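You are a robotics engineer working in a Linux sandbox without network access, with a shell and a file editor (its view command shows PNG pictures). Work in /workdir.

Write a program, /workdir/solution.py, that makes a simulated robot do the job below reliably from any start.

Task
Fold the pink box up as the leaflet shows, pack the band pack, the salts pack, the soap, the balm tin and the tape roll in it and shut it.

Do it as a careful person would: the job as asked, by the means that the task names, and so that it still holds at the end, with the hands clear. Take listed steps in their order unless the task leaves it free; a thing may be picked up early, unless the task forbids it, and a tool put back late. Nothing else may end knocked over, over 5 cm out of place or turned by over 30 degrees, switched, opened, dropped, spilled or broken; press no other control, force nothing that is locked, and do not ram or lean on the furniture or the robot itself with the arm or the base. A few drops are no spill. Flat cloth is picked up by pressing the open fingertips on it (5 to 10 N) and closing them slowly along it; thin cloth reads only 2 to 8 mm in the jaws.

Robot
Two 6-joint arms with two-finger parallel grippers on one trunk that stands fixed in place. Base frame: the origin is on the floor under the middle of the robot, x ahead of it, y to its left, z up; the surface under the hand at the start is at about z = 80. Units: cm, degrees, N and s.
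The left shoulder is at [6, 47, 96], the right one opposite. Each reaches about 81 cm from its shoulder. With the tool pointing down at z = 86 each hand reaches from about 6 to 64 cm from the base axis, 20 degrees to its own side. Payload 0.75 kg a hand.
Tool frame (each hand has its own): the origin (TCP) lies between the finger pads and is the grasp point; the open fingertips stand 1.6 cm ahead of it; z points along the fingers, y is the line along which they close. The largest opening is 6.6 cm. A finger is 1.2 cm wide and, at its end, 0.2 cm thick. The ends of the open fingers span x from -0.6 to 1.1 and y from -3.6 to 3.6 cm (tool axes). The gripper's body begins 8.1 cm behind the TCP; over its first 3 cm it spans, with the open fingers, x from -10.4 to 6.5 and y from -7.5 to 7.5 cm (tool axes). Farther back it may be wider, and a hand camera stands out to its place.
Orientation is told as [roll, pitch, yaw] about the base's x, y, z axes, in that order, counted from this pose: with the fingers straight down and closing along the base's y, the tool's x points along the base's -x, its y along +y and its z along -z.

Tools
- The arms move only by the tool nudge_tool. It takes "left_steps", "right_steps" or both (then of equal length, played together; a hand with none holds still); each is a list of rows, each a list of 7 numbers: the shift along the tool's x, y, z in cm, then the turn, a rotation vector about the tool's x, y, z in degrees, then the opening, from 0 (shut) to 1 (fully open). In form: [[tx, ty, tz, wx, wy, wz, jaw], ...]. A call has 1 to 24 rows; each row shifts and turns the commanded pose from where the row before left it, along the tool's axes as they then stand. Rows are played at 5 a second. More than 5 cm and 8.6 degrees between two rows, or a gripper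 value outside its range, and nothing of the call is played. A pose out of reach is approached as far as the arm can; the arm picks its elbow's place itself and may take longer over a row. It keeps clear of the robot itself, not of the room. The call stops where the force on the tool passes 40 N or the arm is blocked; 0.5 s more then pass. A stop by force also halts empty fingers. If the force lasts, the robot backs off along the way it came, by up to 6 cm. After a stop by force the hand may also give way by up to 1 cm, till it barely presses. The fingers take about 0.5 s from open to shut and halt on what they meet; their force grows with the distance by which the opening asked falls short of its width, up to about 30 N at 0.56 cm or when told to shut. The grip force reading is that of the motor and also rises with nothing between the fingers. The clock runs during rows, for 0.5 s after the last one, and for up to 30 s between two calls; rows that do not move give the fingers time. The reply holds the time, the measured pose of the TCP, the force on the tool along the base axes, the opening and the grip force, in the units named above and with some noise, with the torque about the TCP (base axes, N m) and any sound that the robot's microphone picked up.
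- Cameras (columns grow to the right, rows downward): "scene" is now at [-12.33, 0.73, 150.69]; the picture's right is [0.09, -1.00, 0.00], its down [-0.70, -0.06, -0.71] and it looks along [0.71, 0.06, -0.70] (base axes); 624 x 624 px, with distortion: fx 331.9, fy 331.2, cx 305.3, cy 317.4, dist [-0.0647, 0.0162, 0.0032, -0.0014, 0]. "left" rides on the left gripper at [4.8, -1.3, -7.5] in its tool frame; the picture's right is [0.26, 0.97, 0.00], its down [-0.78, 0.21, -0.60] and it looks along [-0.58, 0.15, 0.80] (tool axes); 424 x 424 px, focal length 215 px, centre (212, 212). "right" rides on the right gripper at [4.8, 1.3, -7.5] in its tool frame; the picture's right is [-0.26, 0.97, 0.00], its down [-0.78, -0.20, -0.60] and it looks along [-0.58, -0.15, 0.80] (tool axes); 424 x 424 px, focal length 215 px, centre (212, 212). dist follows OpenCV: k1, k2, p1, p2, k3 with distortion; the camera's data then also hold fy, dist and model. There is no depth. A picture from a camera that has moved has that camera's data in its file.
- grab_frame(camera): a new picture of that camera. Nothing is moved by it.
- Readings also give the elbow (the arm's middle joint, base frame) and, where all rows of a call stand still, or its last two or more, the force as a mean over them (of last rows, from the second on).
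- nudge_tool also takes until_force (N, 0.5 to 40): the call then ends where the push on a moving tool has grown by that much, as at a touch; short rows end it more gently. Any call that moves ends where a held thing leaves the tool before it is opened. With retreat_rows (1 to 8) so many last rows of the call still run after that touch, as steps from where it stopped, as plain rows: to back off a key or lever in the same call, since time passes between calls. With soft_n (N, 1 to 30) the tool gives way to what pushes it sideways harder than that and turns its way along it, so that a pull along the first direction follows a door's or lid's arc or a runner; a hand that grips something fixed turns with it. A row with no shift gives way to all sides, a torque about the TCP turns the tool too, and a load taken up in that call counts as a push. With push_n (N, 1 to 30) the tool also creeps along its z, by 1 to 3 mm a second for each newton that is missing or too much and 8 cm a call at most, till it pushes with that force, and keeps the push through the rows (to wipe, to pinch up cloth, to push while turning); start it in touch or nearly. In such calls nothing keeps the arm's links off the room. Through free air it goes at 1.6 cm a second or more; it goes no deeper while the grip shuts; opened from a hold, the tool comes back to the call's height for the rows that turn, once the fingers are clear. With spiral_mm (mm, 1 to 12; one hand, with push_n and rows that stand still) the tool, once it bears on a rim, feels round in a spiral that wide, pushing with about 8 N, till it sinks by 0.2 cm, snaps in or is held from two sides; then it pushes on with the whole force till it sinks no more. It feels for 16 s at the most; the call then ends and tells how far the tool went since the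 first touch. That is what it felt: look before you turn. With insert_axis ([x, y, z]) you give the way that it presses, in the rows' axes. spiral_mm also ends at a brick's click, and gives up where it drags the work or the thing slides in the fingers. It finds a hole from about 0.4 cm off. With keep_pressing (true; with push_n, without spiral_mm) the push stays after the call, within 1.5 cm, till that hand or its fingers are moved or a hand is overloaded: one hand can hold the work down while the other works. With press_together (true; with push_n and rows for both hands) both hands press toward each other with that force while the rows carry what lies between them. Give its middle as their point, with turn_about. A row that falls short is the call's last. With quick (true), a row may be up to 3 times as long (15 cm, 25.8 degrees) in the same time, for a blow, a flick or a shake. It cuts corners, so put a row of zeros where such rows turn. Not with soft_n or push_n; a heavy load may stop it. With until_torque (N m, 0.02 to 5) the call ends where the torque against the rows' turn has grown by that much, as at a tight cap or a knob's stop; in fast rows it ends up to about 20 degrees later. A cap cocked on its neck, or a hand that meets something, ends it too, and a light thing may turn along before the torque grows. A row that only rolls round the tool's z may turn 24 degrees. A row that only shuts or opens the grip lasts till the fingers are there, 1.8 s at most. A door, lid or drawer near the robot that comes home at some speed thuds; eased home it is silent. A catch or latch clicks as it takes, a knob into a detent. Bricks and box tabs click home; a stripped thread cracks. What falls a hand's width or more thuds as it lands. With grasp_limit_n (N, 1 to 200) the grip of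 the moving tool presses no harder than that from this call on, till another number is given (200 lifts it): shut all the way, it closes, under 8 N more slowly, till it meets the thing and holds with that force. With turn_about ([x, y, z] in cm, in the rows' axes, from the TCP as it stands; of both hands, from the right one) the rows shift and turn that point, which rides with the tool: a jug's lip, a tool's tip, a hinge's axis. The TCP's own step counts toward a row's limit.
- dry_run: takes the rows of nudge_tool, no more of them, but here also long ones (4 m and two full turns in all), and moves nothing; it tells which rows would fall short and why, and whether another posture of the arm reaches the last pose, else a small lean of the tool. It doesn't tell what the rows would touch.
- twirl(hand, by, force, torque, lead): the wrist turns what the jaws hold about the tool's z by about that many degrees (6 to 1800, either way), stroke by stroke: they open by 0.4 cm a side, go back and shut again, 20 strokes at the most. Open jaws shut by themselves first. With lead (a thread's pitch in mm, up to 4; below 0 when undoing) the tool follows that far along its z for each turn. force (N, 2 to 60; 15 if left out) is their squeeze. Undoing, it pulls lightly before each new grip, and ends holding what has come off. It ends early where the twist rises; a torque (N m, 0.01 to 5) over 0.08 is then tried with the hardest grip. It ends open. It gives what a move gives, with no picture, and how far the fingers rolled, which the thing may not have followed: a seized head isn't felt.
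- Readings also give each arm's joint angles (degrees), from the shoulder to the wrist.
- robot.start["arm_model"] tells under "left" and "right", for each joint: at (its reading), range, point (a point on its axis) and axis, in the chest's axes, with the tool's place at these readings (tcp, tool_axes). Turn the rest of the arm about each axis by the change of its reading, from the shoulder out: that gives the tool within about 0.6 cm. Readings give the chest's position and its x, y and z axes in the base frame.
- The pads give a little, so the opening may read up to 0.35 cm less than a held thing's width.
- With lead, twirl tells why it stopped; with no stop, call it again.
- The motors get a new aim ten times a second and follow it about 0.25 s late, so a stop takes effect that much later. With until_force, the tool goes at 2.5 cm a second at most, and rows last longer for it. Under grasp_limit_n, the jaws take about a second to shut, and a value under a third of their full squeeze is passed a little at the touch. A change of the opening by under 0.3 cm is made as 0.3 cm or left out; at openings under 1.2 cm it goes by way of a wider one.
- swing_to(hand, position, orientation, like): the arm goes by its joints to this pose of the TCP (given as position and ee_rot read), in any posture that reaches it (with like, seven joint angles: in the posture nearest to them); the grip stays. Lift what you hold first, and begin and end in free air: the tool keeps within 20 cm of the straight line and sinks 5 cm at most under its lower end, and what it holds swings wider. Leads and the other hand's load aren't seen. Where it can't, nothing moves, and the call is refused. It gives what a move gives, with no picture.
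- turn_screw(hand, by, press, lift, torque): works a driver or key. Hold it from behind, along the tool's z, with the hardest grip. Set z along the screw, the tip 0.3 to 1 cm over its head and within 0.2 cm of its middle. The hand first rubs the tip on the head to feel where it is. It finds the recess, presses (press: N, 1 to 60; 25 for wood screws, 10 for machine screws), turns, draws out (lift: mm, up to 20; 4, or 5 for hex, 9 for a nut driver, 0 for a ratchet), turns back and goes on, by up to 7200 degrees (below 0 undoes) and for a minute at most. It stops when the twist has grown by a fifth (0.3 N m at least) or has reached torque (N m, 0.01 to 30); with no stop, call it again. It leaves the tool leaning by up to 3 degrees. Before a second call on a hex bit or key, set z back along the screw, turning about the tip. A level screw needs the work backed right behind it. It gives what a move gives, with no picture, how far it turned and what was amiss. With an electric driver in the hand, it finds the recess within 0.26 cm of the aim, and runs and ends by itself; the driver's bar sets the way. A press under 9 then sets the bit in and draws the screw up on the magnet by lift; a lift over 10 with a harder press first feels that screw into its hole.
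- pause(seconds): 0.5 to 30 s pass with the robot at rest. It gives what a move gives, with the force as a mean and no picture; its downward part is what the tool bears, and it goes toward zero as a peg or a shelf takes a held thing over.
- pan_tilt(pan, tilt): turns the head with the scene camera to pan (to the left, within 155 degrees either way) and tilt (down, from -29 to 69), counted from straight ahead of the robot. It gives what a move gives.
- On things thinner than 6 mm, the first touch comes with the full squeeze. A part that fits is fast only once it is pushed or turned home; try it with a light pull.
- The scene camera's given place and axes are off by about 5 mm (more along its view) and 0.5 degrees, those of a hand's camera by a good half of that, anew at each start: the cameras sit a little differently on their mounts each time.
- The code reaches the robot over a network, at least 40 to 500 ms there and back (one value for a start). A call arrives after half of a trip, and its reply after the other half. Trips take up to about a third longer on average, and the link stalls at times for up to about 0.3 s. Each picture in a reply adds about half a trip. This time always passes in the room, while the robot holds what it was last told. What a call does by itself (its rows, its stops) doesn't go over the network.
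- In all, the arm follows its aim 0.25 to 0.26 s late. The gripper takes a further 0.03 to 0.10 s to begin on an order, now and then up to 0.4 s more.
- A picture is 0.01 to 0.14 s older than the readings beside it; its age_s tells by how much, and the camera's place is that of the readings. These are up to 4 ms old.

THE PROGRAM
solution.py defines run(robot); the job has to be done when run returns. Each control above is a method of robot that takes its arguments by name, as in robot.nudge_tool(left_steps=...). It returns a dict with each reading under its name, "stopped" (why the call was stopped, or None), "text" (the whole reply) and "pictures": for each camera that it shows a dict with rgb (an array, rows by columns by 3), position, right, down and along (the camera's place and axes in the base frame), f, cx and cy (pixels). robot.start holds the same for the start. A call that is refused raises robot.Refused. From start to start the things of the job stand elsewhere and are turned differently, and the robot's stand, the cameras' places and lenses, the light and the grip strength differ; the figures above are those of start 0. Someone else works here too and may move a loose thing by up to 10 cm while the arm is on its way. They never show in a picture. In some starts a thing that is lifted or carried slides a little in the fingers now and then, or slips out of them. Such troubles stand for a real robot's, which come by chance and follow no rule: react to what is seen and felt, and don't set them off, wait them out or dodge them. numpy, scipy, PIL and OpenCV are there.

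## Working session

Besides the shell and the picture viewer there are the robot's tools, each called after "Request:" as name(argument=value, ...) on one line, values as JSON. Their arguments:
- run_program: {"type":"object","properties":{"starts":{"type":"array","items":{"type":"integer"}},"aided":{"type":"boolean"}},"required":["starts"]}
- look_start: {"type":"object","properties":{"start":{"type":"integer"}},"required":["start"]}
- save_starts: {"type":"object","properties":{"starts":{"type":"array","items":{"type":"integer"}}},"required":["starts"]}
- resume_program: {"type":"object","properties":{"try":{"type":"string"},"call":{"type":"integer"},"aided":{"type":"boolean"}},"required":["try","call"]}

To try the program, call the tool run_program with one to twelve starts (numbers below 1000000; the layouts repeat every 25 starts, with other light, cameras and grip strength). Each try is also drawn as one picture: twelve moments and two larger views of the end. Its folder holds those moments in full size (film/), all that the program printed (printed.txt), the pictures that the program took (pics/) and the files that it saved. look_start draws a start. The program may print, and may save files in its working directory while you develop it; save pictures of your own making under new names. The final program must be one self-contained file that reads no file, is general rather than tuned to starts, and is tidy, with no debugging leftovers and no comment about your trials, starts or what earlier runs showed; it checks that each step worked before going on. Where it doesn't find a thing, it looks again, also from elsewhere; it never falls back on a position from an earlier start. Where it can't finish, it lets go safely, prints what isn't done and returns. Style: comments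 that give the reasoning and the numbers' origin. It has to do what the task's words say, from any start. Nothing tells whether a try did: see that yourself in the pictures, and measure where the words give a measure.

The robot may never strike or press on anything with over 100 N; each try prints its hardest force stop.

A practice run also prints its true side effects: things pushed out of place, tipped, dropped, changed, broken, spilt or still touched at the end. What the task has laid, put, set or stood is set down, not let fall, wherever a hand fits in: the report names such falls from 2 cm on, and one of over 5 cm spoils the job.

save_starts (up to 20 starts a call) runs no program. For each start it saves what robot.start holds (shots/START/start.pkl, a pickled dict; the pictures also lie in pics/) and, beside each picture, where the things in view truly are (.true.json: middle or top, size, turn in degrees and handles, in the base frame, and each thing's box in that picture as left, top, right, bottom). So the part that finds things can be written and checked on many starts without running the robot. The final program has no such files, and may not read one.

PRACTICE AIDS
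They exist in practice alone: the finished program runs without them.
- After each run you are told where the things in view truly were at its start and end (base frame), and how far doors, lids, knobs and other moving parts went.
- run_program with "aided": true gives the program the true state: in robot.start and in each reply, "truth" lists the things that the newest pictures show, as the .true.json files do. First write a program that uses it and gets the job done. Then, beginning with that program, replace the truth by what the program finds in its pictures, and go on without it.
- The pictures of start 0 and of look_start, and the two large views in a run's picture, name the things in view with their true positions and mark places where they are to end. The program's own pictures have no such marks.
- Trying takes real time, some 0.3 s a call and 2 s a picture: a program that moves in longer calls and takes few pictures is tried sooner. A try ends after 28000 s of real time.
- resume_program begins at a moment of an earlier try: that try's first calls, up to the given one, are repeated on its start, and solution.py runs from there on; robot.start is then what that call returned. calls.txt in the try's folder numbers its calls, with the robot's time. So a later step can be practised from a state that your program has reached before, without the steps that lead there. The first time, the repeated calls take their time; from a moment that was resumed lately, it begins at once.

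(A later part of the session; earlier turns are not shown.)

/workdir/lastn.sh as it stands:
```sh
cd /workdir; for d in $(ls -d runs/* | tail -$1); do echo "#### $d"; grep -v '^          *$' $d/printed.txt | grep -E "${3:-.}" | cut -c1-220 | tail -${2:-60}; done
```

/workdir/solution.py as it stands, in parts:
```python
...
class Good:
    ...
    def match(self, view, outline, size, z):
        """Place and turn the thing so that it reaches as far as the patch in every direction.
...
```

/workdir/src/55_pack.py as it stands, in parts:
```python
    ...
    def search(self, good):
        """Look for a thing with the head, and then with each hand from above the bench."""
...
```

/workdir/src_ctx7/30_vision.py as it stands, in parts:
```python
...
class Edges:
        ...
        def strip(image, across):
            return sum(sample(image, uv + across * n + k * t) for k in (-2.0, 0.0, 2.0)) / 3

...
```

Request:
run_program(starts=[0,1,3,7,10,12,18,21], aided=true)

```text
start 0: the program ran to its end; ended at 887 s after 356 calls; force stops 0; side effects: none; picture: runs/057_start0/film.png
truly, at the start (base frame, cm): pink box middle [44.4, 25.4, 80.1], turned -34.0 degrees; band pack middle [42.6, -4.0, 81.5], turned -84.0 degrees; pink box inside top [44.5, 25.6, 80.3], turned -34.0 degrees; salts pack middle [35.2, -4.2, 81.6], turned -91.0 degrees; soap middle [27.9, -4.6, 81.3], turned -85.0 degrees; balm tin middle [39.6, -13.9, 81.3], turned -87.0 degrees; tape roll middle [31.1, -14.4, 81.6], turned -87.0 degrees; dark goods tray middle [35.4, -9.0, 80.5], turned -87.0 degrees; add key middle [53.1, -10.5, 85.9], slid to -0.0 (shut 0.0, open 0.2); start key middle [53.1, -14.5, 85.9], slid to -0.0 (shut 0.0, open 0.2); clear key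 middle [53.1, -18.5, 85.9], slid to -0.0 (shut 0.0, open 0.2); hold timer middle [52.5, -14.5, 82.9], turned -90.0 degrees; pink box left front ear middle [27.1, 24.0, 80.1], turned to -0.0 degrees (shut 90.0, open 0.0); pink box wall top middle [37.0, 14.3, 80.1], turned to -0.0 degrees (shut 90.0, open 0.0); pink box front wall middle [38.5, 16.6, 80.1], turned to -0.0 degrees (shut 90.0, open 0.0); pink box inner wall middle [35.4, 12.0, 80.1], turned to -0.0 degrees (shut 90.0, open 0.0)
truly, at the end (base frame, cm): pink box middle [39.5, 20.2, 80.2], turned -1.0 degrees; band pack middle [42.6, -4.0, 81.5], turned -84.0 degrees; pink box inside top [39.5, 20.4, 80.3], turned -1.0 degrees; salts pack middle [35.2, -4.2, 81.6], turned -91.0 degrees; soap middle [27.9, -4.6, 81.3], turned -85.0 degrees; balm tin middle [39.6, -13.9, 81.3], turned -87.0 degrees; tape roll middle [31.1, -14.4, 81.6], turned -87.0 degrees; pink box right side middle [50.7, 20.1, 82.6], turned to 87.6 degrees (shut 90.0, open 0.0); pink box inner wall middle [39.4, 11.7, 85.2], turned to 30.4 degrees (shut 90.0, open 0.0); pink box wall top middle [39.3, 9.2, 84.2], turned to 81.7 degrees (shut 90.0, open 0.0); pink box front wall middle [39.4, 10.5, 82.1], turned to 50.8 degrees (shut 90.0, open 0.0); pink box right back ear middle [48.2, 28.8, 82.7], turned to 72.1 degrees (shut 90.0, open 0.0); pink box left front ear middle [31.1, 12.3, 82.6], turned to 87.2 degrees (shut 90.0, open 0.0); pink box back wall middle [39.6, 30.8, 80.2], turned to 0.2 degrees (shut 90.0, open 0.0); pink box left side middle [28.3, 20.3, 82.6], turned to 89.9 degrees (shut 90.0, open 0.0); pink box left back ear middle [31.1, 28.9, 82.6], turned to 73.9 degrees (shut 90.0, open 0.0)
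truly, parts that move: add key slides from 0 (shut) to 2 (open) mm: -0 at the start, -0 to -0 on the way, -0 at the end; start key slides from 0 (shut) to 2 (open) mm: -0 at the start, -0 to -0 on the way, -0 at the end; clear key slides from 0 (shut) to 2 (open) mm: -0 at the start, -0 to -0 on the way, -0 at the end; pink box left front ear turns from 90 (shut) to 0 (open) degrees: -0 at the start, -47.3 to 127 on the way, 87.2 at the end; pink box wall top turns from 90 (shut) to 0 (open) degrees: -0 at the start, -0.1 to 142.9 on the way, 81.7 at the end; pink box front wall turns from 90 (shut) to 0 (open) degrees: -0 at the start, -0.7 to 88.8 on the way, 50.8 at the end; pink box inner wall turns from 90 (shut) to 0 (open) degrees: -0 at the start, -1.4 to 62.3 on the way, 30.4 at the end; pink box left side turns from 90 (shut) to 0 (open) degrees: 0 at the start, 0 to 151.4 on the way, 89.9 at the end

start 1: the program ran to its end; ended at 763 s after 348 calls; force stops 0; side effects: none; picture: runs/057_start1/film.png
truly, at the start (base frame, cm): pink box middle [46.9, 27.0, 80.1], turned 32.0 degrees; band pack middle [43.5, 0.6, 81.5], turned -87.0 degrees; pink box inside top [46.8, 27.2, 80.3], turned 32.0 degrees; salts pack middle [36.1, 0.8, 81.6], turned -94.0 degrees; soap middle [28.8, 0.7, 81.3], turned -88.0 degrees; balm tin middle [40.0, -9.2, 81.3], turned -90.0 degrees; tape roll middle [31.5, -9.2, 81.6], turned -90.0 degrees; dark goods tray middle [36.0, -4.0, 80.5], turned -90.0 degrees; add key middle [53.1, -5.5, 85.9], slid to -0.0 (shut 0.0, open 0.2); start key middle [53.1, -9.5, 85.9], slid to -0.0 (shut 0.0, open 0.2); clear key middle [53.1, -13.5, 85.9], slid to -0.0 (shut 0.0, open 0.2); hold timer middle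 [52.5, -9.5, 82.9], turned -90.0 degrees; pink box left side middle [35.4, 19.9, 80.1], turned to 0.0 degrees (shut 90.0, open 0.0); pink box left front ear middle [41.0, 10.7, 80.1], turned to -0.0 degrees (shut 90.0, open 0.0); pink box left back ear middle [29.8, 28.9, 80.1], turned to 0.0 degrees (shut 90.0, open 0.0); strap ring middle [49.7, -19.5, 80.2], turned 0.0 degrees
truly, at the end (base frame, cm): pink box middle [39.2, 43.9, 80.2], turned 3.0 degrees; band pack middle [43.5, 0.6, 81.5], turned -87.0 degrees; pink box inside top [39.2, 44.1, 80.3], turned 3.0 degrees; salts pack middle [36.1, 0.8, 81.6], turned -94.0 degrees; soap middle [28.8, 0.7, 81.3], turned -88.0 degrees; balm tin middle [40.0, -9.2, 81.3], turned -90.0 degrees; tape roll middle [31.5, -9.2, 81.6], turned -90.0 degrees; pink box front wall middle [39.7, 33.3, 80.2], turned to -0.1 degrees (shut 90.0, open 0.0); pink box wall top middle [39.9, 30.5, 80.3], turned to 20.0 degrees (shut 90.0, open 0.0); pink box inner wall middle [40.0, 27.9, 81.2], turned to 0.1 degrees (shut 90.0, open 0.0); pink box right front ear middle [48.6, 35.9, 83.2], turned to 77.6 degrees (shut 90.0, open 0.0); pink box left front ear middle [31.3, 35.2, 82.7], turned to 80.9 degrees (shut 90.0, open 0.0); pink box right side middle [51.0, 44.4, 82.5], turned to 75.7 degrees (shut 90.0, open 0.0); pink box left side middle [28.0, 43.4, 82.6], turned to 88.7 degrees (shut 90.0, open 0.0); pink box right back ear middle [48.1, 53.1, 83.2], turned to 69.8 degrees (shut 90.0, open 0.0); pink box left back ear middle [30.3, 52.0, 82.7], turned to 76.0 degrees (shut 90.0, open 0.0)
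truly, parts that move: add key slides from 0 (shut) to 2 (open) mm: -0 at the start, -0 to -0 on the way, -0 at the end; start key slides from 0 (shut) to 2 (open) mm: -0 at the start, -0 to -0 on the way, -0 at the end; clear key slides from 0 (shut) to 2 (open) mm: -0 at the start, -0 to -0 on the way, -0 at the end; pink box left side turns from 90 (shut) to 0 (open) degrees: 0 at the start, 0 to 151 on the way, 88.7 at the end; pink box left front ear turns from 90 (shut) to 0 (open) degrees: -0 at the start, -45.8 to 149.2 on the way, 80.9 at the end; pink box left back ear turns from 90 (shut) to 0 (open) degrees: 0 at the start, -45.7 to 138.7 on the way, 76 at the end; pink box back wall turns from 90 (shut) to 0 (open) degrees: -0 at the start, -1 to 0.2 on the way, -0 at the end; pink box left lid wing turns from 90 (shut) to 0 (open) degrees: 0 at the start, 0 to 1.4 on the way, 1.4 at the end

start 3: the program ran to its end; ended at 612 s after 328 calls; force stops 4, the hardest at 49 N; side effects: none; picture: runs/057_start3/film.png
truly, at the start (base frame, cm): pink box middle [44.5, 36.3, 80.1], turned -7.0 degrees; band pack middle [48.5, 5.6, 81.5], turned -87.0 degrees; pink box inside top [44.6, 36.5, 80.3], turned -7.0 degrees; salts pack middle [41.1, 5.8, 81.6], turned -94.0 degrees; soap middle [33.8, 5.7, 81.3], turned -88.0 degrees; balm tin middle [45.0, -4.2, 81.3], turned -90.0 degrees; tape roll middle [36.5, -4.2, 81.6], turned -90.0 degrees; dark goods tray middle [41.0, 1.0, 80.5], turned -90.0 degrees; pink box left front ear middle [29.7, 27.4, 80.1], turned to -0.0 degrees (shut 90.0, open 0.0); pink box front wall middle [43.2, 25.8, 80.1], turned to -0.0 degrees (shut 90.0, open 0.0); pink box left side middle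 [31.0, 38.1, 80.1], turned to 0.0 degrees (shut 90.0, open 0.0); pink box wall top middle [42.8, 23.0, 80.1], turned to -0.0 degrees (shut 90.0, open 0.0); add key middle [58.1, -0.5, 85.9], slid to -0.0 (shut 0.0, open 0.2); start key middle [58.1, -4.5, 85.9], slid to -0.0 (shut 0.0, open 0.2); pink box inner wall middle [42.4, 20.3, 80.1], turned to -0.0 degrees (shut 90.0, open 0.0); clear key middle [58.1, -8.5, 85.9], slid to -0.0 (shut 0.0, open 0.2)
truly, at the end (base frame, cm): pink box middle [40.0, 26.6, 80.2], turned 1.0 degrees; band pack middle [48.5, 5.6, 81.5], turned -87.0 degrees; pink box inside top [40.0, 26.8, 80.3], turned 1.0 degrees; salts pack middle [41.1, 5.8, 81.6], turned -94.0 degrees; soap middle [33.8, 5.7, 81.3], turned -88.0 degrees; balm tin middle [45.0, -4.2, 81.3], turned -90.0 degrees; tape roll middle [36.5, -4.2, 81.6], turned -90.0 degrees; pink box inner wall middle [40.2, 17.0, 86.1], turned to 79.1 degrees (shut 90.0, open 0.0); pink box right side middle [51.1, 26.8, 82.6], turned to 90.9 degrees (shut 90.0, open 0.0); pink box wall top middle [40.3, 15.2, 84.3], turned to 11.9 degrees (shut 90.0, open 0.0); pink box front wall middle [40.2, 16.9, 82.1], turned to 51.3 degrees (shut 90.0, open 0.0); pink box right back ear middle [48.4, 35.4, 82.6], turned to 72.1 degrees (shut 90.0, open 0.0); pink box left front ear middle [31.9, 18.4, 82.7], turned to 86.0 degrees (shut 90.0, open 0.0); pink box back wall middle [39.8, 37.2, 80.2], turned to 0.3 degrees (shut 90.0, open 0.0); pink box left side middle [28.8, 26.4, 82.6], turned to 88.3 degrees (shut 90.0, open 0.0); dark goods tray middle [41.0, 1.0, 80.5], turned -90.0 degrees
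truly, parts that move: pink box left front ear turns from 90 (shut) to 0 (open) degrees: -0 at the start, -39.6 to 119.2 on the way, 86 at the end; pink box front wall turns from 90 (shut) to 0 (open) degrees: -0 at the start, -0.2 to 91 on the way, 51.3 at the end; pink box left side turns from 90 (shut) to 0 (open) degrees: 0 at the start, 0 to 149.4 on the way, 88.3 at the end; pink box wall top turns from 90 (shut) to 0 (open) degrees: -0 at the start, -0.1 to 25.5 on the way, 11.9 at the end; add key slides from 0 (shut) to 2 (open) mm: -0 at the start, -0 to -0 on the way, -0 at the end; start key slides from 0 (shut) to 2 (open) mm: -0 at the start, -0 to -0 on the way, -0 at the end; pink box inner wall turns from 90 (shut) to 0 (open) degrees: -0 at the start, -0.1 to 136.3 on the way, 79.1 at the end; clear key slides from 0 (shut) to 2 (open) mm: -0 at the start, -0 to -0 on the way, -0 at the end

start 7: the program ran to its end; ended at 682 s after 302 calls; force stops 1, the hardest at 45 N; side effects: none; picture: runs/057_start7/film.png
truly, at the start (base frame, cm): pink box middle [56.6, 33.2, 80.1], turned 8.0 degrees; band pack middle [53.5, 5.6, 81.5], turned -87.0 degrees; pink box inside top [56.5, 33.3, 80.3], turned 8.0 degrees; salts pack middle [46.1, 5.8, 81.6], turned -94.0 degrees; soap middle [38.8, 5.7, 81.3], turned -88.0 degrees; balm tin middle [50.0, -4.2, 81.3], turned -90.0 degrees; tape roll middle [41.5, -4.2, 81.6], turned -90.0 degrees; pink box left side middle [43.1, 31.2, 80.1], turned to 0.0 degrees (shut 90.0, open 0.0); pink box left front ear middle [44.7, 20.5, 80.1], turned to -0.0 degrees (shut 90.0, open 0.0); pink box left back ear middle [41.6, 41.6, 80.1], turned to 0.0 degrees (shut 90.0, open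 0.0); pink box front wall middle [58.1, 22.6, 80.1], turned to -0.0 degrees (shut 90.0, open 0.0); dark goods tray middle [46.0, 1.0, 80.5], turned -90.0 degrees; pink box wall top middle [58.5, 19.9, 80.1], turned to -0.0 degrees (shut 90.0, open 0.0); pink box inner wall middle [58.9, 17.2, 80.1], turned to -0.0 degrees (shut 90.0, open 0.0); pink box back wall middle [55.0, 43.7, 80.1], turned to -0.0 degrees (shut 90.0, open 0.0); pink box left lid wing middle [41.1, 52.1, 80.1], turned to 0.0 degrees (shut 90.0, open 0.0)
truly, at the end (base frame, cm): pink box middle [40.2, 22.4, 80.2], turned -1.0 degrees; band pack middle [53.5, 5.6, 81.5], turned -87.0 degrees; pink box inside top [40.2, 22.6, 80.3], turned -1.0 degrees; salts pack middle [46.1, 5.8, 81.6], turned -94.0 degrees; soap middle [38.8, 5.7, 81.3], turned -88.0 degrees; balm tin middle [50.0, -4.2, 81.3], turned -90.0 degrees; tape roll middle [41.5, -4.2, 81.6], turned -90.0 degrees; pink box right side middle [51.3, 22.1, 82.6], turned to 89.9 degrees (shut 90.0, open 0.0); pink box inner wall middle [40.0, 14.0, 85.2], turned to 30.3 degrees (shut 90.0, open 0.0); pink box wall top middle [39.9, 11.5, 84.3], turned to 81.4 degrees (shut 90.0, open 0.0); pink box front wall middle [39.9, 12.7, 82.1], turned to 52.2 degrees (shut 90.0, open 0.0); pink box right back ear middle [49.0, 30.9, 82.6], turned to 70.8 degrees (shut 90.0, open 0.0); dark goods tray middle [46.0, 1.0, 80.5], turned -90.0 degrees; pink box left front ear middle [31.8, 14.6, 82.6], turned to 87.2 degrees (shut 90.0, open 0.0); pink box back wall middle [40.5, 33.0, 80.2], turned to 0.1 degrees (shut 90.0, open 0.0); pink box left side middle [29.0, 22.7, 82.6], turned to 89.8 degrees (shut 90.0, open 0.0)
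truly, parts that move: pink box left side turns from 90 (shut) to 0 (open) degrees: 0 at the start, 0 to 151.7 on the way, 89.8 at the end; pink box left front ear turns from 90 (shut) to 0 (open) degrees: -0 at the start, -49.4 to 144.9 on the way, 87.2 at the end; pink box left back ear turns from 90 (shut) to 0 (open) degrees: 0 at the start, -49.4 to 144.1 on the way, 77.3 at the end; pink box front wall turns from 90 (shut) to 0 (open) degrees: -0 at the start, -0.1 to 90.5 on the way, 52.2 at the end; pink box wall top turns from 90 (shut) to 0 (open) degrees: -0 at the start, -0 to 142.9 on the way, 81.4 at the end; pink box inner wall turns from 90 (shut) to 0 (open) degrees: -0 at the start, -0.3 to 59.5 on the way, 30.3 at the end; pink box back wall turns from 90 (shut) to 0 (open) degrees: -0 at the start, -0.5 to 1.2 on the way, 0.1 at the end; pink box left lid wing turns from 90 (shut) to 0 (open) degrees: 0 at the start, 0 to 0.6 on the way, 0.5 at the end

start 10: the program ran to its end; ended at 809 s after 432 calls; force stops 0; side effects: none; picture: runs/057_start10/film.png
truly, at the start (base frame, cm): pink box middle [48.8, 10.9, 80.1], turned -8.0 degrees; band pack middle [47.1, -16.3, 81.5], turned -87.0 degrees; pink box inside top [48.8, 11.0, 80.3], turned -8.0 degrees; salts pack middle [39.7, -16.1, 81.6], turned -94.0 degrees; soap middle [32.4, -16.1, 81.3], turned -88.0 degrees; balm tin middle [43.6, -26.1, 81.3], turned -90.0 degrees; tape roll middle [35.1, -26.1, 81.6], turned -90.0 degrees; pink box left front ear middle [33.7, 2.2, 80.1], turned to -0.0 degrees (shut 90.0, open 0.0); pink box left side middle [35.3, 12.9, 80.1], turned to 0.0 degrees (shut 90.0, open 0.0); pink box left back ear middle [36.9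, 23.3, 80.1], turned to 0.0 degrees (shut 90.0, open 0.0); dark goods tray middle [39.6, -20.9, 80.5], turned -90.0 degrees; pink box front wall middle [47.2, 0.3, 80.1], turned to -0.0 degrees (shut 90.0, open 0.0); pink box wall top middle [46.8, -2.4, 80.1], turned to -0.0 degrees (shut 90.0, open 0.0); pink box inner wall middle [46.4, -5.1, 80.1], turned to -0.0 degrees (shut 90.0, open 0.0); pink box back wall middle [50.3, 21.4, 80.1], turned to -0.0 degrees (shut 90.0, open 0.0); add key middle [58.1, -20.5, 85.9], slid to -0.0 (shut 0.0, open 0.2)
truly, at the end (base frame, cm): pink box middle [40.2, 20.6, 80.2], turned -2.0 degrees; band pack middle [47.1, -16.3, 81.5], turned -87.0 degrees; pink box inside top [40.2, 20.8, 80.3], turned -2.0 degrees; salts pack middle [39.7, -16.1, 81.6], turned -94.0 degrees; soap middle [32.4, -16.1, 81.3], turned -88.0 degrees; balm tin middle [43.6, -26.1, 81.3], turned -90.0 degrees; tape roll middle [35.1, -26.1, 81.6], turned -90.0 degrees; pink box right side middle [51.3, 20.2, 82.6], turned to 91.2 degrees (shut 90.0, open 0.0); pink box inner wall middle [39.9, 12.1, 85.5], turned to 30.3 degrees (shut 90.0, open 0.0); pink box wall top middle [39.8, 9.7, 84.3], turned to 74.2 degrees (shut 90.0, open 0.0); pink box front wall middle [39.8, 11.0, 82.1], turned to 52.1 degrees (shut 90.0, open 0.0); pink box right back ear middle [49.0, 29.0, 82.5], turned to 72.5 degrees (shut 90.0, open 0.0); pink box left front ear middle [31.7, 13.0, 82.6], turned to 87.2 degrees (shut 90.0, open 0.0); pink box back wall middle [40.6, 31.3, 80.2], turned to 0.2 degrees (shut 90.0, open 0.0); pink box left side middle [29.1, 21.1, 82.6], turned to 89.7 degrees (shut 90.0, open 0.0); middle bench drawer middle [50.0, 15.0, 66.8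], slid to 0.0 (shut 0.0, open 36.0)
truly, parts that move: pink box left front ear turns from 90 (shut) to 0 (open) degrees: -0 at the start, -46.4 to 117.5 on the way, 87.2 at the end; pink box left side turns from 90 (shut) to 0 (open) degrees: 0 at the start, 0 to 151.1 on the way, 89.7 at the end; pink box left back ear turns from 90 (shut) to 0 (open) degrees: 0 at the start, -46.4 to 136.9 on the way, 73.6 at the end; pink box front wall turns from 90 (shut) to 0 (open) degrees: -0 at the start, -0.1 to 90.6 on the way, 52.1 at the end; pink box wall top turns from 90 (shut) to 0 (open) degrees: -0 at the start, -0 to 131.7 on the way, 74.2 at the end; pink box inner wall turns from 90 (shut) to 0 (open) degrees: -0 at the start, -1.4 to 60.7 on the way, 30.3 at the end; pink box back wall turns from 90 (shut) to 0 (open) degrees: -0 at the start, -0.7 to 0.9 on the way, 0.2 at the end; add key slides from 0 (shut) to 2 (open) mm: -0 at the start, -0 to -0 on the way, -0 at the end

start 12: the program ran to its end; ended at 807 s after 418 calls; force stops 2, the hardest at 49 N; side effects: none; picture: runs/057_start12/film.png
truly, at the start (base frame, cm): pink box middle [37.5, 15.6, 80.1], turned -12.0 degrees; band pack middle [43.4, -15.1, 81.5], turned -88.0 degrees; pink box inside top [37.5, 15.8, 80.3], turned -12.0 degrees; salts pack middle [36.0, -14.8, 81.6], turned -95.0 degrees; soap middle [28.7, -14.8, 81.3], turned -89.0 degrees; balm tin middle [39.7, -24.9, 81.3], turned -91.0 degrees; tape roll middle [31.2, -24.8, 81.6], turned -91.0 degrees; pink box wall top middle [34.7, 2.5, 80.1], turned to -0.0 degrees (shut 90.0, open 0.0); pink box front wall middle [35.3, 5.2, 80.1], turned to -0.0 degrees (shut 90.0, open 0.0);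 pink box left front ear middle [22.0, 7.9, 80.1], turned to -0.0 degrees (shut 90.0, open 0.0); pink box inner wall middle [34.2, -0.2, 80.1], turned to -0.0 degrees (shut 90.0, open 0.0); pink box left side middle [24.2, 18.4, 80.1], turned to 0.0 degrees (shut 90.0, open 0.0); dark goods tray middle [35.8, -19.6, 80.5], turned -91.0 degrees; pink box right front ear middle [48.6, 2.3, 80.1], turned to -0.0 degrees (shut 90.0, open 0.0); add key middle [53.1, -20.5, 85.9], slid to -0.0 (shut 0.0, open 0.2); start key middle [53.1, -24.5, 85.9], slid to -0.0 (shut 0.0, open 0.2)
truly, at the end (base frame, cm): pink box middle [40.2, 20.5, 80.2], turned -1.0 degrees; band pack middle [43.4, -15.1, 81.5], turned -88.0 degrees; pink box inside top [40.2, 20.6, 80.3], turned -1.0 degrees; salts pack middle [36.0, -14.8, 81.6], turned -95.0 degrees; soap middle [28.7, -14.8, 81.3], turned -89.0 degrees; balm tin middle [39.7, -24.9, 81.3], turned -91.0 degrees; tape roll middle [31.2, -24.8, 81.6], turned -91.0 degrees; pink box inner wall middle [40.1, 12.0, 85.2], turned to 28.6 degrees (shut 90.0, open 0.0); pink box right side middle [51.2, 20.3, 82.6], turned to 91.6 degrees (shut 90.0, open 0.0); pink box wall top middle [40.0, 9.5, 84.2], turned to 82.7 degrees (shut 90.0, open 0.0); pink box front wall middle [40.0, 10.8, 82.1], turned to 51.6 degrees (shut 90.0, open 0.0); pink box right back ear middle [48.8, 29.2, 82.5], turned to 67.8 degrees (shut 90.0, open 0.0); pink box left front ear middle [31.8, 12.6, 82.6], turned to 87.0 degrees (shut 90.0, open 0.0); pink box back wall middle [40.3, 31.1, 80.2], turned to 0.0 degrees (shut 90.0, open 0.0); pink box left side middle [29.0, 20.6, 82.6], turned to 89.6 degrees (shut 90.0, open 0.0); middle bench drawer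 middle [45.0, 15.0, 66.8], slid to 0.0 (shut 0.0, open 36.0)
truly, parts that move: pink box wall top turns from 90 (shut) to 0 (open) degrees: -0 at the start, -0.1 to 147.3 on the way, 82.7 at the end; pink box front wall turns from 90 (shut) to 0 (open) degrees: -0 at the start, -0.5 to 92 on the way, 51.6 at the end; pink box left front ear turns from 90 (shut) to 0 (open) degrees: -0 at the start, -43.3 to 146.1 on the way, 87 at the end; pink box inner wall turns from 90 (shut) to 0 (open) degrees: -0 at the start, -0.7 to 59 on the way, 28.6 at the end; pink box left side turns from 90 (shut) to 0 (open) degrees: 0 at the start, 0 to 150.4 on the way, 89.6 at the end; pink box right front ear turns from 90 (shut) to 0 (open) degrees: -0 at the start, -69.7 to 146.3 on the way, 88.5 at the end; add key slides from 0 (shut) to 2 (open) mm: -0 at the start, -0 to -0 on the way, -0 at the end; start key slides from 0 (shut) to 2 (open) mm: -0 at the start, -0 to -0 on the way, -0 at the end

start 18: the program ran to its end; ended at 822 s after 342 calls; force stops 1, the hardest at 40 N; side effects: none; picture: runs/057_start18/film.png
truly, at the start (base frame, cm): pink box middle [45.0, 18.4, 80.1], turned 6.0 degrees; band pack middle [34.2, -12.8, 81.5], turned 10.0 degrees; pink box inside top [45.0, 18.5, 80.3], turned 6.0 degrees; salts pack middle [34.9, -20.2, 81.6], turned 3.0 degrees; soap middle [35.9, -27.4, 81.3], turned 9.0 degrees; balm tin middle [44.4, -15.1, 81.3], turned 7.0 degrees; tape roll middle [45.4, -23.5, 81.6], turned 7.0 degrees; pink box left front ear middle [32.6, 6.3, 80.1], turned to -0.0 degrees (shut 90.0, open 0.0); pink box left side middle [31.5, 17.0, 80.1], turned to 0.0 degrees (shut 90.0, open 0.0); pink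 box front wall middle [46.1, 7.8, 80.1], turned to -0.0 degrees (shut 90.0, open 0.0); pink box wall top middle [46.3, 5.0, 80.1], turned to -0.0 degrees (shut 90.0, open 0.0); dark goods tray middle [39.7, -19.7, 80.5], turned 7.0 degrees; pink box inner wall middle [46.6, 2.3, 80.1], turned to -0.0 degrees (shut 90.0, open 0.0); pink box left back ear middle [30.5, 27.6, 80.1], turned to 0.0 degrees (shut 90.0, open 0.0); pink box back wall middle [44.0, 28.9, 80.1], turned to -0.0 degrees (shut 90.0, open 0.0); start key middle [58.1, -19.5, 85.9], slid to -0.0 (shut 0.0, open 0.2)
truly, at the end (base frame, cm): pink box middle [39.6, 20.9, 80.2], turned -4.0 degrees; band pack middle [34.2, -12.8, 81.5], turned 10.0 degrees; pink box inside top [39.6, 21.1, 80.3], turned -4.0 degrees; salts pack middle [34.9, -20.2, 81.6], turned 3.0 degrees; soap middle [35.9, -27.4, 81.3], turned 9.0 degrees; balm tin middle [44.4, -15.1, 81.3], turned 7.0 degrees; tape roll middle [45.4, -23.5, 81.6], turned 7.0 degrees; pink box right side middle [50.7, 20.2, 82.6], turned to 90.3 degrees (shut 90.0, open 0.0); pink box inner wall middle [39.0, 12.3, 85.4], turned to 31.8 degrees (shut 90.0, open 0.0); pink box wall top middle [38.8, 9.9, 84.2], turned to 75.0 degrees (shut 90.0, open 0.0); pink box front wall middle [38.9, 11.2, 82.1], turned to 51.0 degrees (shut 90.0, open 0.0); pink box right back ear middle [48.7, 29.0, 82.6], turned to 71.9 degrees (shut 90.0, open 0.0); pink box left front ear middle [30.9, 13.5, 82.6], turned to 87.6 degrees (shut 90.0, open 0.0); pink box back wall middle [40.3, 31.5, 80.2], turned to 0.1 degrees (shut 90.0, open 0.0); pink box left side middle [28.5, 21.6, 82.6], turned to 90.4 degrees (shut 90.0, open 0.0); middle bench drawer middle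 [50.0, 20.0, 66.8], slid to 0.0 (shut 0.0, open 36.0)
truly, parts that move: pink box left front ear turns from 90 (shut) to 0 (open) degrees: -0 at the start, -50.3 to 137.2 on the way, 87.6 at the end; pink box left side turns from 90 (shut) to 0 (open) degrees: 0 at the start, 0 to 152.2 on the way, 90.4 at the end; pink box front wall turns from 90 (shut) to 0 (open) degrees: -0 at the start, -0.4 to 90.5 on the way, 51 at the end; pink box wall top turns from 90 (shut) to 0 (open) degrees: -0 at the start, -0.1 to 132.8 on the way, 75 at the end; pink box inner wall turns from 90 (shut) to 0 (open) degrees: -0 at the start, -1.4 to 63 on the way, 31.8 at the end; pink box left back ear turns from 90 (shut) to 0 (open) degrees: 0 at the start, -50.2 to 132.9 on the way, 73.2 at the end; pink box back wall turns from 90 (shut) to 0 (open) degrees: -0 at the start, -1.1 to 0.4 on the way, 0.1 at the end; start key slides from 0 (shut) to 2 (open) mm: -0 at the start, -0 to -0 on the way, -0 at the end

start 21: the program ran to its end; ended at 649 s after 344 calls; force stops 2, the hardest at 156 N; side effects: none; picture: runs/057_start21/film.png
truly, at the start (base frame, cm): pink box middle [49.8, 25.8, 80.1], turned 36.0 degrees; band pack middle [53.5, -4.4, 81.5], turned -87.0 degrees; pink box inside top [49.7, 26.0, 80.3], turned 36.0 degrees; salts pack middle [46.1, -4.2, 81.6], turned -94.0 degrees; soap middle [38.8, -4.3, 81.3], turned -88.0 degrees; balm tin middle [50.0, -14.2, 81.3], turned -90.0 degrees; tape roll middle [41.5, -14.2, 81.6], turned -90.0 degrees; dark goods tray middle [46.0, -9.0, 80.5], turned -90.0 degrees; pink box left front ear middle [45.1, 9.1, 80.1], turned to -0.0 degrees (shut 90.0, open 0.0); pink box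 left side middle [38.8, 17.8, 80.1], turned to 0.0 degrees (shut 90.0, open 0.0); pink box left back ear middle [32.6, 26.4, 80.1], turned to 0.0 degrees (shut 90.0, open 0.0); add key middle [63.1, -10.5, 85.9], slid to -0.0 (shut 0.0, open 0.2); start key middle [63.1, -14.5, 85.9], slid to -0.0 (shut 0.0, open 0.2); hold timer middle [62.5, -14.5, 82.9], turned -90.0 degrees; clear key middle [63.1, -18.5, 85.9], slid to -0.0 (shut 0.0, open 0.2); pink box left lid wing middle [27.2, 35.4, 80.1], turned to 0.0 degrees (shut 90.0, open 0.0)
truly, at the end (base frame, cm): pink box middle [40.2, 21.5, 80.2], turned -1.0 degrees; band pack middle [53.5, -4.4, 81.5], turned -87.0 degrees; pink box inside top [40.2, 21.7, 80.3], turned -1.0 degrees; salts pack middle [46.1, -4.2, 81.6], turned -94.0 degrees; soap middle [38.8, -4.3, 81.3], turned -88.0 degrees; balm tin middle [50.0, -14.2, 81.3], turned -90.0 degrees; tape roll middle [41.5, -14.2, 81.6], turned -90.0 degrees; pink box right side middle [51.3, 21.3, 82.6], turned to 90.0 degrees (shut 90.0, open 0.0); pink box inner wall middle [40.0, 13.1, 85.1], turned to 37.0 degrees (shut 90.0, open 0.0); pink box wall top middle [39.9, 10.6, 84.3], turned to 76.7 degrees (shut 90.0, open 0.0); pink box front wall middle [40.0, 11.8, 82.1], turned to 52.1 degrees (shut 90.0, open 0.0); pink box right back ear middle [48.9, 30.0, 82.6], turned to 72.8 degrees (shut 90.0, open 0.0); pink box left front ear middle [31.8, 13.7, 82.6], turned to 87.0 degrees (shut 90.0, open 0.0); pink box back wall middle [40.4, 32.1, 80.2], turned to 0.1 degrees (shut 90.0, open 0.0); pink box left side middle [29.0, 21.8, 82.6], turned to 89.5 degrees (shut 90.0, open 0.0); pink box left back ear middle [31.9, 30.3, 82.6], turned to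 74.0 degrees (shut 90.0, open 0.0)
truly, parts that move: pink box left front ear turns from 90 (shut) to 0 (open) degrees: -0 at the start, -44.1 to 145.2 on the way, 87 at the end; pink box left side turns from 90 (shut) to 0 (open) degrees: 0 at the start, 0 to 150.6 on the way, 89.5 at the end; pink box left back ear turns from 90 (shut) to 0 (open) degrees: 0 at the start, -44 to 136.2 on the way, 74 at the end; add key slides from 0 (shut) to 2 (open) mm: -0 at the start, -0 to -0 on the way, -0 at the end; start key slides from 0 (shut) to 2 (open) mm: -0 at the start, -0 to -0 on the way, -0 at the end; clear key slides from 0 (shut) to 2 (open) mm: -0 at the start, -0 to -0 on the way, -0 at the end; pink box left lid wing turns from 90 (shut) to 0 (open) degrees: 0 at the start, 0 to 0.3 on the way, 0.1 at the end; pink box back wall turns from 90 (shut) to 0 (open) degrees: -0 at the start, -0.9 to 0.5 on the way, 0.1 at the end
```

```bash
cd /workdir; sh lastn.sh 8 3 'saved|Trouble|Error'
```

```text
#### runs/057_start0
== saved roll call 356 t 875.5
    if J.box.angle['front'] < 80 or not J.click_tabs(): raise Trouble('roll')
<run_path>.Trouble: roll
#### runs/057_start1
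== saved inner call 210 t 473.8
    raise Trouble("the %s panel would not fold" % name)
<run_path>.Trouble: the front panel would not fold
#### runs/057_start10
== saved roll call 432 t 799.9
    if J.box.angle['front'] < 80 or not J.click_tabs(): raise Trouble('roll')
<run_path>.Trouble: roll
#### runs/057_start12
== saved roll call 418 t 797.6
    if J.box.angle['front'] < 80 or not J.click_tabs(): raise Trouble('roll')
<run_path>.Trouble: roll
#### runs/057_start18
== saved roll call 342 t 811.0
    if J.box.angle['front'] < 80 or not J.click_tabs(): raise Trouble('roll')
<run_path>.Trouble: roll
#### runs/057_start21
== saved roll call 344 t 640.6
    if J.box.angle['front'] < 80 or not J.click_tabs(): raise Trouble('roll')
<run_path>.Trouble: roll
#### runs/057_start3
== saved roll call 328 t 602.9
    if J.box.angle['front'] < 80 or not J.click_tabs(): raise Trouble('roll')
<run_path>.Trouble: roll
#### runs/057_start7
== saved roll call 302 t 671.5
    if J.box.angle['front'] < 80 or not J.click_tabs(): raise Trouble('roll')
<run_path>.Trouble: roll
```

```bash
cd /workdir && ls -l --time-style=full-iso solution.py runs/057*/printed.txt | awk '{print $7,$9}'; for s in 0 3 7 21; do echo "## $s"; sed -n '/saved placed/,/saved roll/p' runs/057_start$s/printed.txt | cut -c1-170; done; grep -B3 -A3 STOP runs/057_start21/printed.txt | cut -c1-200
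```

```text
08:59:03.193671901 runs/057_start0/printed.txt
08:55:04.973660513 runs/057_start1/printed.txt
08:58:11.041669408 runs/057_start10/printed.txt
08:57:25.377667225 runs/057_start12/printed.txt
08:56:50.121665540 runs/057_start18/printed.txt
08:52:01.949651763 runs/057_start21/printed.txt
08:50:57.461648680 runs/057_start3/printed.txt
08:52:05.337651925 runs/057_start7/printed.txt
08:32:49.029425380 solution.py
## 0
== saved placed call 319 t 813.4
look 322 q0.73 55 tw [ 2.9 -0.9 -5.7] box [39.4 21.9] -0.1 ([39.3, 21.9], 0.0) front=46
look 328 q0.56 33 tw [ 1.3  0.2 -1.4] box [39.4 21.8] 0.0 ([39.4, 21.9], 0.0) 
   vee tilt -42 err [0.2 0.3 0.3] w2.9/2.8 gf 0.1 F [ -7 -12   6] [39.4, 21.9] top=103 front=54 frontE+=88
   wall up err [ 0.3 -0.2 -0.4] w2.9/2.8 gf 0.9 F [ -8 -17   2] [39.4, 21.9] frontE-=89 top=83 front=83 frontE+=92
   half over err [ 0.2 -0.   0.3] w2.9/2.8 gf 5.2 F [ 2 -6 13] [39.4, 21.9] frontE-=89 side+=90 top=95 front=84 inner=8 frontE+=89
== saved half call 335 t 825.3
   STOP 342 stopped in row 5 (right hand): the held thing left the tool; the commanded pose is now the measured one
   straddled err [0.1 0.  0.6] w6.1/6.1 gf 0.2 F [ 9 -8 -2] [39.4, 21.9] frontE-=89 frontE+=89 side+=90 top=92 front=86 inner=22
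   240 err [0.2 0.1 0.5] w3.9/2.8 gf 3.2 F [-10   9   5] [39.6, 21.6] frontE+=90 frontE-=90 side+=90 top=97 front=88 inner=36
   270 err [0.2 0.2 0.9] w2.1/1.0 gf 10.3 F [-9 11  9] [39.5, 21.6] frontE+=90 side+=90 inner=61 front=89 top=98 frontE-=90
   squeezed err [0.3 0.1 0.9] w2.0/1.0 gf 28.4 F [-13  11   8] [39.5, 21.4] frontE+=90 side+=90 inner=62 front=89 top=97 frontE-=90
look 355 q0.82 41 tw [ 3.  -0.7 -5.5] box [39.5 20.2] -1.0 ([39.5, 20.2], -1.0) front=51 top=82 inner=30
snap ([39.5, 20.2, 80.2], -1.0, 0) side+=88 inner=30 top=82 front=51 backE+=72 frontE-=87 side-=90 backE-=74
== saved roll call 356 t 875.5
## 3
== saved placed call 294 t 559.8
look 297 q0.70 62 tw [ 0.7 -0.1  2.4] box [39.6 27.1] 0.9 ([39.6, 27.1], 1.0) front=45
look 303 q0.83 69 tw [-0.8 -3.4  4. ] box [39.6 27. ] 0.9 ([39.6, 27.0], 1.0) 
   vee tilt -42 err [0.1 0.3 1.2] w2.9/2.8 gf 1.3 F [ -7 -14   7] [39.6, 27.0] frontE-=90 top=17 inner=103 front=64
   wall up err [ 0.1 -0.3  0.1] w2.9/2.8 gf 3.6 F [-11 -27   5] [39.7, 27.1] frontE-=90 side-=90 inner=83 front=90
   half over err [ 0.2 -0.2  0.7] w2.9/2.8 gf 2.9 F [ 1 -6 14] [39.7, 27.2] frontE-=90 side-=90 top=17 front=90 inner=100
== saved half call 310 t 567.0
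   STOP 311 stopped in row 3 (right hand): the held thing left the tool; the commanded pose is now the measured one
   straddled err [-0.1  0.  -0.6] w6.1/6.1 gf 0.1 F [ 2 -1  5] [39.7, 27.5] frontE-=89 inner=114 top=19 front=84
   240 err [-0.  -0.1 -0.3] w3.7/2.8 gf 9.0 F [-10  10   5] [39.9, 27.3] frontE-=89 inner=119 top=17 front=85
   270 err [-0.4 -0.2 -0.5] w2.4/1.0 gf 9.0 F [-6  4  1] [39.3, 26.4] front=90 inner=136 top=19 frontE-=90 side-=90 back=-2
   squeezed err [ 0.   0.3 -0.1] w2.1/1.0 gf 27.9 F [ 1 -1 -7] [39.8, 27.1] front=91 inner=135 top=24 frontE-=90 side-=90 back=-3
look 327 q0.86 43 tw [-0.  -0.3  1.1] box [40.  26.6] 1.2 ([40.0, 26.6], 1.0) front=51 top=12 inner=79
snap ([40.0, 26.6, 80.2], 1.0, 0) inner=79 side+=91 top=12 front=51 backE+=72 frontE-=86 side-=88
== saved roll call 328 t 602.9
## 7
== saved placed call 264 t 611.6
look 267 q0.69 41 tw [-1.3 -0.9  0.6] box [39.5 24. ] 1.1 ([39.5, 24.0], 1.0) front=37
look 273 q0.49 18 tw [0. 0. 0.] box [39.5 24. ] 0.9 ([39.5, 24.0], 1.0) 
   vee tilt -42 err [0.3 0.3 1.2] w2.8/2.8 gf 0.1 F [-10 -23  15] [39.6, 24.1] frontE-=121 top=112 front=50 frontE+=121
   wall up err [ 0.5 -0.  -0.3] w2.7/2.8 gf 2.2 F [ 2 -1  4] [39.6, 24.1] frontE-=90 side+=91 top=96 front=89 frontE+=90
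   half over err [0.5 0.1 0.8] w2.7/2.8 gf 3.2 F [ 2 -1 16] [39.6, 24.1] frontE-=90 side+=91 top=98 front=90 inner=9 frontE+=90
== saved half call 281 t 622.2
   straddled err [-0.3  0.2 -0.3] w6.1/6.1 gf 0.1 F [ 3 -3  7] [39.6, 24.2] frontE-=90 frontE+=90 side+=91 top=99 inner=17 front=90
   240 err [ 0.1 -0.4  0.1] w3.5/2.8 gf 3.6 F [-14  10   3] [39.9, 23.8] frontE-=90 frontE+=90 side+=91 top=99 front=90 inner=41
   STOP 290 stopped in row 2 (left hand): the held thing left the tool; the commanded pose is now the measured one
   270 err [0.4 0.  0.8] w2.2/1.0 gf 10.4 F [-13  10   0] [40.0, 23.5] frontE+=90 side+=91 inner=58 front=90 top=99 frontE-=90
   squeezed err [ 0.4 -0.   0.8] w2.1/1.0 gf 25.0 F [16 -9 13] [39.9, 23.5] frontE+=90 side+=91 inner=60 front=90 top=98 frontE-=90
look 301 q0.71 30 tw [-1.2 -0.9  0.3] box [40.2 22.4] -1.0 ([40.2, 22.4], -1.0) front=52 top=81 inner=30
snap ([40.2, 22.4, 80.2], -1.0, 0) side+=90 inner=30 top=81 front=52 backE+=71 frontE-=87 side-=90
== saved roll call 302 t 671.5
## 21
== saved placed call 309 t 596.9
look 312 q0.72 52 tw [-0.6  1.8  0.3] box [39.8 22.5] 1.1 ([39.8, 22.5], 1.0) front=44
look 318 q0.71 35 tw [-0.5 -0.2  3.2] box [39.8 22.5] 1.0 ([39.8, 22.5], 1.0) 
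   vee tilt -42 err [0.3 0.4 0.9] w2.8/2.8 gf 0.1 F [ -9 -18  11] [39.9, 22.5] frontE-=102 top=108 front=55 frontE+=102
   wall up err [ 0.4 -0.  -0.4] w2.8/2.8 gf 0.4 F [ -7 -16   3] [39.9, 22.5] frontE-=90 top=91 front=90 frontE+=90
   half over err [ 0.4 -0.   0.4] w2.9/2.8 gf 4.1 F [-2 -9 16] [39.9, 22.5] frontE-=90 top=99 front=90 inner=11 frontE+=90
== saved half call 325 t 604.6
   straddled err [ 0.1 -0.1  0. ] w6.2/6.1 gf 0.0 F [ 2 -2  5] [39.9, 22.5] frontE-=90 frontE+=90 top=99 front=90 inner=16
   240 err [ 0.1  0.1 -0.2] w4.7/2.8 gf 7.8 F [-10   8   2] [40.1, 22.2] frontE-=90 frontE+=90 top=99 front=90 inner=28
   270 err [-0.  0. -0.] w4.0/1.0 gf 6.2 F [-10   9   2] [39.9, 21.3] frontE+=90 inner=40 front=90 top=98 frontE-=90
   squeezed err [-0.1 -0.1 -0.3] w2.1/1.0 gf 27.4 F [ 0 -2  4] [39.8, 22.1] frontE+=90 inner=79 front=89 top=85 frontE-=90
look 343 q0.65 37 tw [-0.6  2.1 -0.7] box [40.2 21.4] -0.9 ([40.2, 21.5], -1.0) front=52 top=77 inner=37
snap ([40.2, 21.5, 80.2], -1.0, 0) side+=90 inner=37 top=77 front=52 backE+=73 frontE-=87 side-=90 backE-=74
== saved roll call 344 t 640.6
   stroke 14>77 press 14 pinch 11.0 err [-0.4  0.2 -0.5] w4.7/4.9 gf 5.2 F [-16   2  17] [50.4, 25.9] side-=68
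look 21 q0.85 91 tw [-0.5  2.4 -0.5] box [50.8 26.8] 38.1 ([50.8, 26.8], 38.0) side-=31
   pinch tilt 1.0 slid 0.09 spare -0.36 amiss 0.0 err [0.4 0.2 0. ] w5.7/6.6 gf 9.4 F [ 6 -2 21] [50.8, 26.7] 
   STOP 25 stopped in row 19 (left hand): the held thing left the tool; the commanded pose is now the measured one
   stroke 31>143 press 14 pinch 11.0 err [-0.1  0.2 -0.4] w0.7/0.9 gf 0.0 F [ 4 -5 14] [51.5, 27.2] side-=127
look 31 q0.80 71 tw [-0.6  2.4 -0.6] box [51.8 27.5] 39.1 ([51.8, 27.5], 39.0) side-=72
   stroke 72>150 press 14 pinch 11.0 err [ 0.2  0.3 -0.4] w2.0/2.1 gf 4.7 F [-10   2  16] [52.2, 27.5] side-=151 frontE-=-44 backE-=-44
--
   pinch tilt 1.0 slid 0.00 spare -0.06 amiss 0.0 err [-0.5  0.   0. ] w6.0/6.6 gf 9.5 F [-9  4 20] [39.1, 29.0] 
   stroke 25>95 press 14 pinch 11.0 err [-0.3 -0.2 -0.2] w3.8/4.4 gf 7.6 F [ 7 -3 17] [38.5, 29.2] side+=85
look 111 q0.98 61 tw [-1.6  2.2 -0.1] box [38.  29.2] 5.0 ([38.0, 29.2], 5.0) side+=48
   STOP 113 stopped in row 3 (left hand): the force on the tool passed its limit at 40 N (the readings are from after the 
   stroke 48>150 press 14 pinch 11.0 err [-0.3  0.  -0.1] w1.2/1.2 gf 6.2 F [ 4  0 16] [37.9, 29.4] side+=138 frontE+=-7 backE+=-7
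look 119 q0.85 58 tw [-1.5  2.2 -0.4] box [37.8 29.4] 5.1 ([37.8, 29.4], 5.0) side+=82
   stroke 82>150 press 14 pinch 11.0 err [-0.7 -0.1 -0.2] w2.4/2.5 gf 4.1 F [-5  0 16] [38.2, 29.7] side+=154 frontE+=-56 backE+=-56
--
   stroke 0>63 press 18 pinch 12.0 err [-0.6  0.7 -1.3] w3.5/5.5 gf 0.0 F [-2  1 14] [39.9, 26.5] 
look 215 q0.75 85 tw [-0.6  1.8 -0.2] box [39.6 26.7] 1.0 ([39.6, 26.7], 1.0) top=1 inner=-1
   pinch tilt -1.9 slid 0.11 spare 0.18 amiss 0.0 err [-0.3  0.4 -0. ] w6.2/6.6 gf 10.4 F [ 0  0 25] [39.6, 26.6] 
   STOP 221 stopped in row 12 (left hand): the force on the tool passed its limit at 156 N (the readings are from after th
   stroke 0>63 press 18 pinch 12.0 err [0. 0. 0.] w3.3/5.5 gf 0.3 F [ 1 -2 -1] [37.9, 26.1] top=9
look 224 q0.80 76 tw [-0.6  1.7 -0.2] box [37.7 27.1] 6.0 ([37.7, 27.1], 6.0) top=9 inner=-0
   pinch tilt 0.1 slid 0.01 spare 0.09 amiss 0.0 err [-0.2  0.5 -0.1] w6.1/6.6 gf 9.6 F [ 6 -6 26] [37.7, 27.1] 
```

```bash
cd /workdir && cat > seq.py <<'EOF'
import sys,re,glob
for d in sorted(glob.glob('/workdir/runs/%s_*'%sys.argv[1])):
    out=[]; last=None
    for l in open(d+'/printed.txt'):
        m=re.match(r'look \d+ q(\S+) .*\) (.*)',l)
        if m and m.group(2).strip():
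            kv=re.findall(r'([a-z +-]+)=(-?\d+)',m.group(2)); k=kv[0][0].strip()
            out.append((('\n  '+k+': ') if k!=last else '')+'/'.join(v for _,v in kv)); last=k
        m=re.match(r'\s+pinch tilt (\S+) slid (\S+) spare (\S+) amiss (\S+)',l)
        if m and float(m.group(1))<0: out.append('[%s %.1f %.1f]'%(m.group(1),float(m.group(2)),float(m.group(3))))
        m=re.search(r'STOP.*at (\d+) N',l)
        if m: out.append('STOP'+m.group(1))
    print(d[-12:],' '.join(out).replace('\n ',' |') if len(sys.argv)>2 else ' '.join(out))
EOF
python3 seq.py 057 1
```

```text
s/057_start0  | side-: 0 [-2.0 0.1 -0.1] 2 [-1.4 0.2 -0.2] 10 29 80 90 90 90  | side+: 0 [-2.0 0.1 0.0] 3 [-1.3 0.0 0.1] 19 32 39 39 41 81 86 88  | front ear+: -12/88 75/71  | back ear+: -9/71 73/71  | side-: 89 90  | front ear-: -6/90 68/76  | back ear-: -19/76 75/73  | side-: 73 90  | top: 0/0 [-1.9 0.2 0.1] 7/-1 [-0.6 0.0 0.1] 19/0 30/2 84/3  | front: -0 [-2.0 0.0 -0.0] 11 31 48  | side+: 80 88  | side-: 80 90  | front: 46 51/82/30
s/057_start1  | side-: 0 [-2.0 0.0 0.0] 6 [-0.5 0.0 -0.2] 17 33 81 90 90 90  | side+: 0 [-1.9 0.2 0.2] 5 [-0.8 -0.0 0.3] 26 63 91  | front ear+: -31/91 78/74  | back ear+: -18/74 71/74  | side-: 89 90  | front ear-: -22/90 82/75  | back ear-: -18/75 77/73  | side-: 73 89  | top: 1/0 [-1.8 -0.0 0.4] 18/-0 31/1 73/2  | front: -0 [-2.0 0.2 -0.3] -0 [-2.0 3.2 -4.1] -0 [-1.6 3.2 -4.0] -0 [-1.2 1.5 -1.4] -0 [-0.8 3.4 -4.5] -0 [-0.4 3.9 -6.0] -1 0 -0 0 0 0 -0 [-0.1 0.1 0.1] 0 [-0.1 0.1 0.4] 0 [-0.1 0.3 0.1] 0 [-0.1 1.0 -0.8]
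/057_start10  | side-: 0 [-2.0 0.5 -0.1] 26 65 88 90 90 87  | side+: 0 [-2.0 0.1 0.3] 0 [-2.0 0.1 0.1] 0 [-2.0 0.0 0.1] 0 [-2.0 0.2 0.1] 0 [-2.0 0.0 0.1] 0 [-2.0 0.1 0.2] 0 [-2.0 0.2 0.2] 0 [-2.0 0.1 0.3] 0 [-2.0 0.4 -0.1] 0 [-2.0 0.1 0.2] 1 [-1.7 0.3 -0.1] 8 [-0.1 0.0 0.2] 24 60 87 92  | front ear+: -30/92 79/75  | back ear+: -18/75 74/74  | side-: 87 90  | front ear-: -24/90 64/75  | back ear-: -24/75 74/73  | side-: 73 90  | top: 1/0 [-1.8 0.0 -0.1] 0/-0 [-1.9 0.0 0.2] 0/0 [-1.9 0.0 0.1] 1/-0 [-1.9 -0.0 0.1] 9/-1 [-0.1 0.0 0.2] 22/-1 32/1 73/1  | front: -0 [-2.0 0.1 -0.1] 19 35 47  | side+: 79 92  | side-: 77 92  | front: 45 52/74/30
/057_start12  | side-: 0 [-2.0 0.1 -0.5] 4 [-0.9 0.3 -0.6] 6 [-0.4 0.2 -0.5] 26 STOP49 64 STOP40 74 89 89 89  | side+: 0 [-2.0 0.1 0.0] 0 [-2.0 0.2 0.3] 0 [-1.9 0.3 0.1] 0 [-2.0 0.1 0.1] 0 [-2.0 0.1 0.1] 0 [-2.0 0.3 0.1] 0 [-1.9 0.2 0.1] 0 [-2.0 0.2 0.1] 0 [-1.9 0.2 0.1] 0 [-2.0 0.3 0.1] 0 [-2.0 0.2 0.1] 0 [-2.0 0.2 0.1] 8 34 84 94  | front ear+: -39/94 80/78  | back ear+: -22/78 68/76  | side-: 88 89  | front ear-: -6/89 78/74  | back ear-: -17/74 70/72  | side-: 72 90  | top: 0/0 [-1.9 0.0 0.3] 13/-1 22/0 39/3 84/3  | front: -0 [-2.0 0.0 0.5] 26 47  | side+: 84 92  | side-: 84 90  | front: 47 52/83/29
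/057_start18  | side-: 0 [-2.0 0.1 -0.3] 0 [-2.0 0.1 -0.3] 1 [-1.8 0.1 -0.3] 10 34 STOP40 45 79 91 91 90  | side+: 0 [-2.0 0.1 0.1] 5 [-0.8 0.0 0.2] 22 38 41 81 91  | front ear+: -28/91 80/74  | back ear+: -17/74 73/74  | side-: 89 91  | front ear-: -26/91 76/79  | back ear-: -21/79 74/73  | side-: 73 91  | top: 0/0 [-2.0 0.1 0.1] 8/-1 [-0.3 0.0 0.3] 22/-1 31/1 74/2  | front: -0 [-2.0 0.1 -0.2] 21 36 43  | side+: 78 92  | side-: 79 90  | front: 40 51/75/32
/057_start21  | side-: 0 [-2.0 0.1 -0.1] 14 31 72 89 89 89  | side+: 0 [-2.0 0.0 -0.0] 0 [-2.0 -0.0 0.2] 0 [-1.9 0.0 0.1] 1 [-1.8 0.0 0.1] 12 25 48 STOP40 82 92  | front ear+: -29/92 76/74  | back ear+: -18/74 74/74  | side-: 88 89  | front ear-: -21/89 76/74  | back ear-: -16/74 75/72  | side-: 72 90  | top: 0/-0 [-2.0 0.1 0.1] 1/-1 [-1.9 0.1 0.2] STOP156 9/-0 20/-1 30/0 77/2  | front: -0 [-2.0 0.2 0.1] 16 32 46  | side+: 79 90  | side-: 80 89  | front: 44 52/77/37
s/057_start3  | side-: 0 [-2.0 0.3 -0.7] 1 [-1.8 0.2 -0.5] 6 [-0.4 0.2 -0.4] STOP49 28 STOP46 66 STOP40 75 89 89 88  | side+: 0 [-1.9 0.0 0.1] 0 [-2.0 0.0 0.2] 4 [-1.0 0.0 0.0] 14 28 STOP40 62 87 91  | front ear+: -28/91 77/74  | back ear+: -17/74 73/74  | side-: 87 89  | front ear-: -19/89 64/74  | back ear-: -19/74 73/72  | side-: 72 86  | top: 0/0 [-1.9 0.2 0.2] 9/9 11/26 13/76  | front: -0 [-2.0 0.0 0.3] 18 28 47  | side+: 78 92  | side-: 78 88  | front: 45 51/12/79
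s/057_start7  | side-: 0 [-2.0 0.2 0.3] 0 [-2.0 0.5 -0.1] STOP45 27 65 89 89 90  | side+: 0 [-2.0 0.1 -0.0] 23 48 86 90  | front ear+: -27/90 81/72  | back ear+: -15/72 72/72  | side-: 89 90  | front ear-: -25/90 79/74  | back ear-: -25/74 78/72  | side-: 72 90  | top: 0/0 [-1.9 0.1 0.4] 15/-0 23/0 32/2 82/3  | front: -0 [-2.0 0.1 0.0] 20 28 38  | side+: 76 89  | side-: 81 90  | front: 37 52/81/30
```

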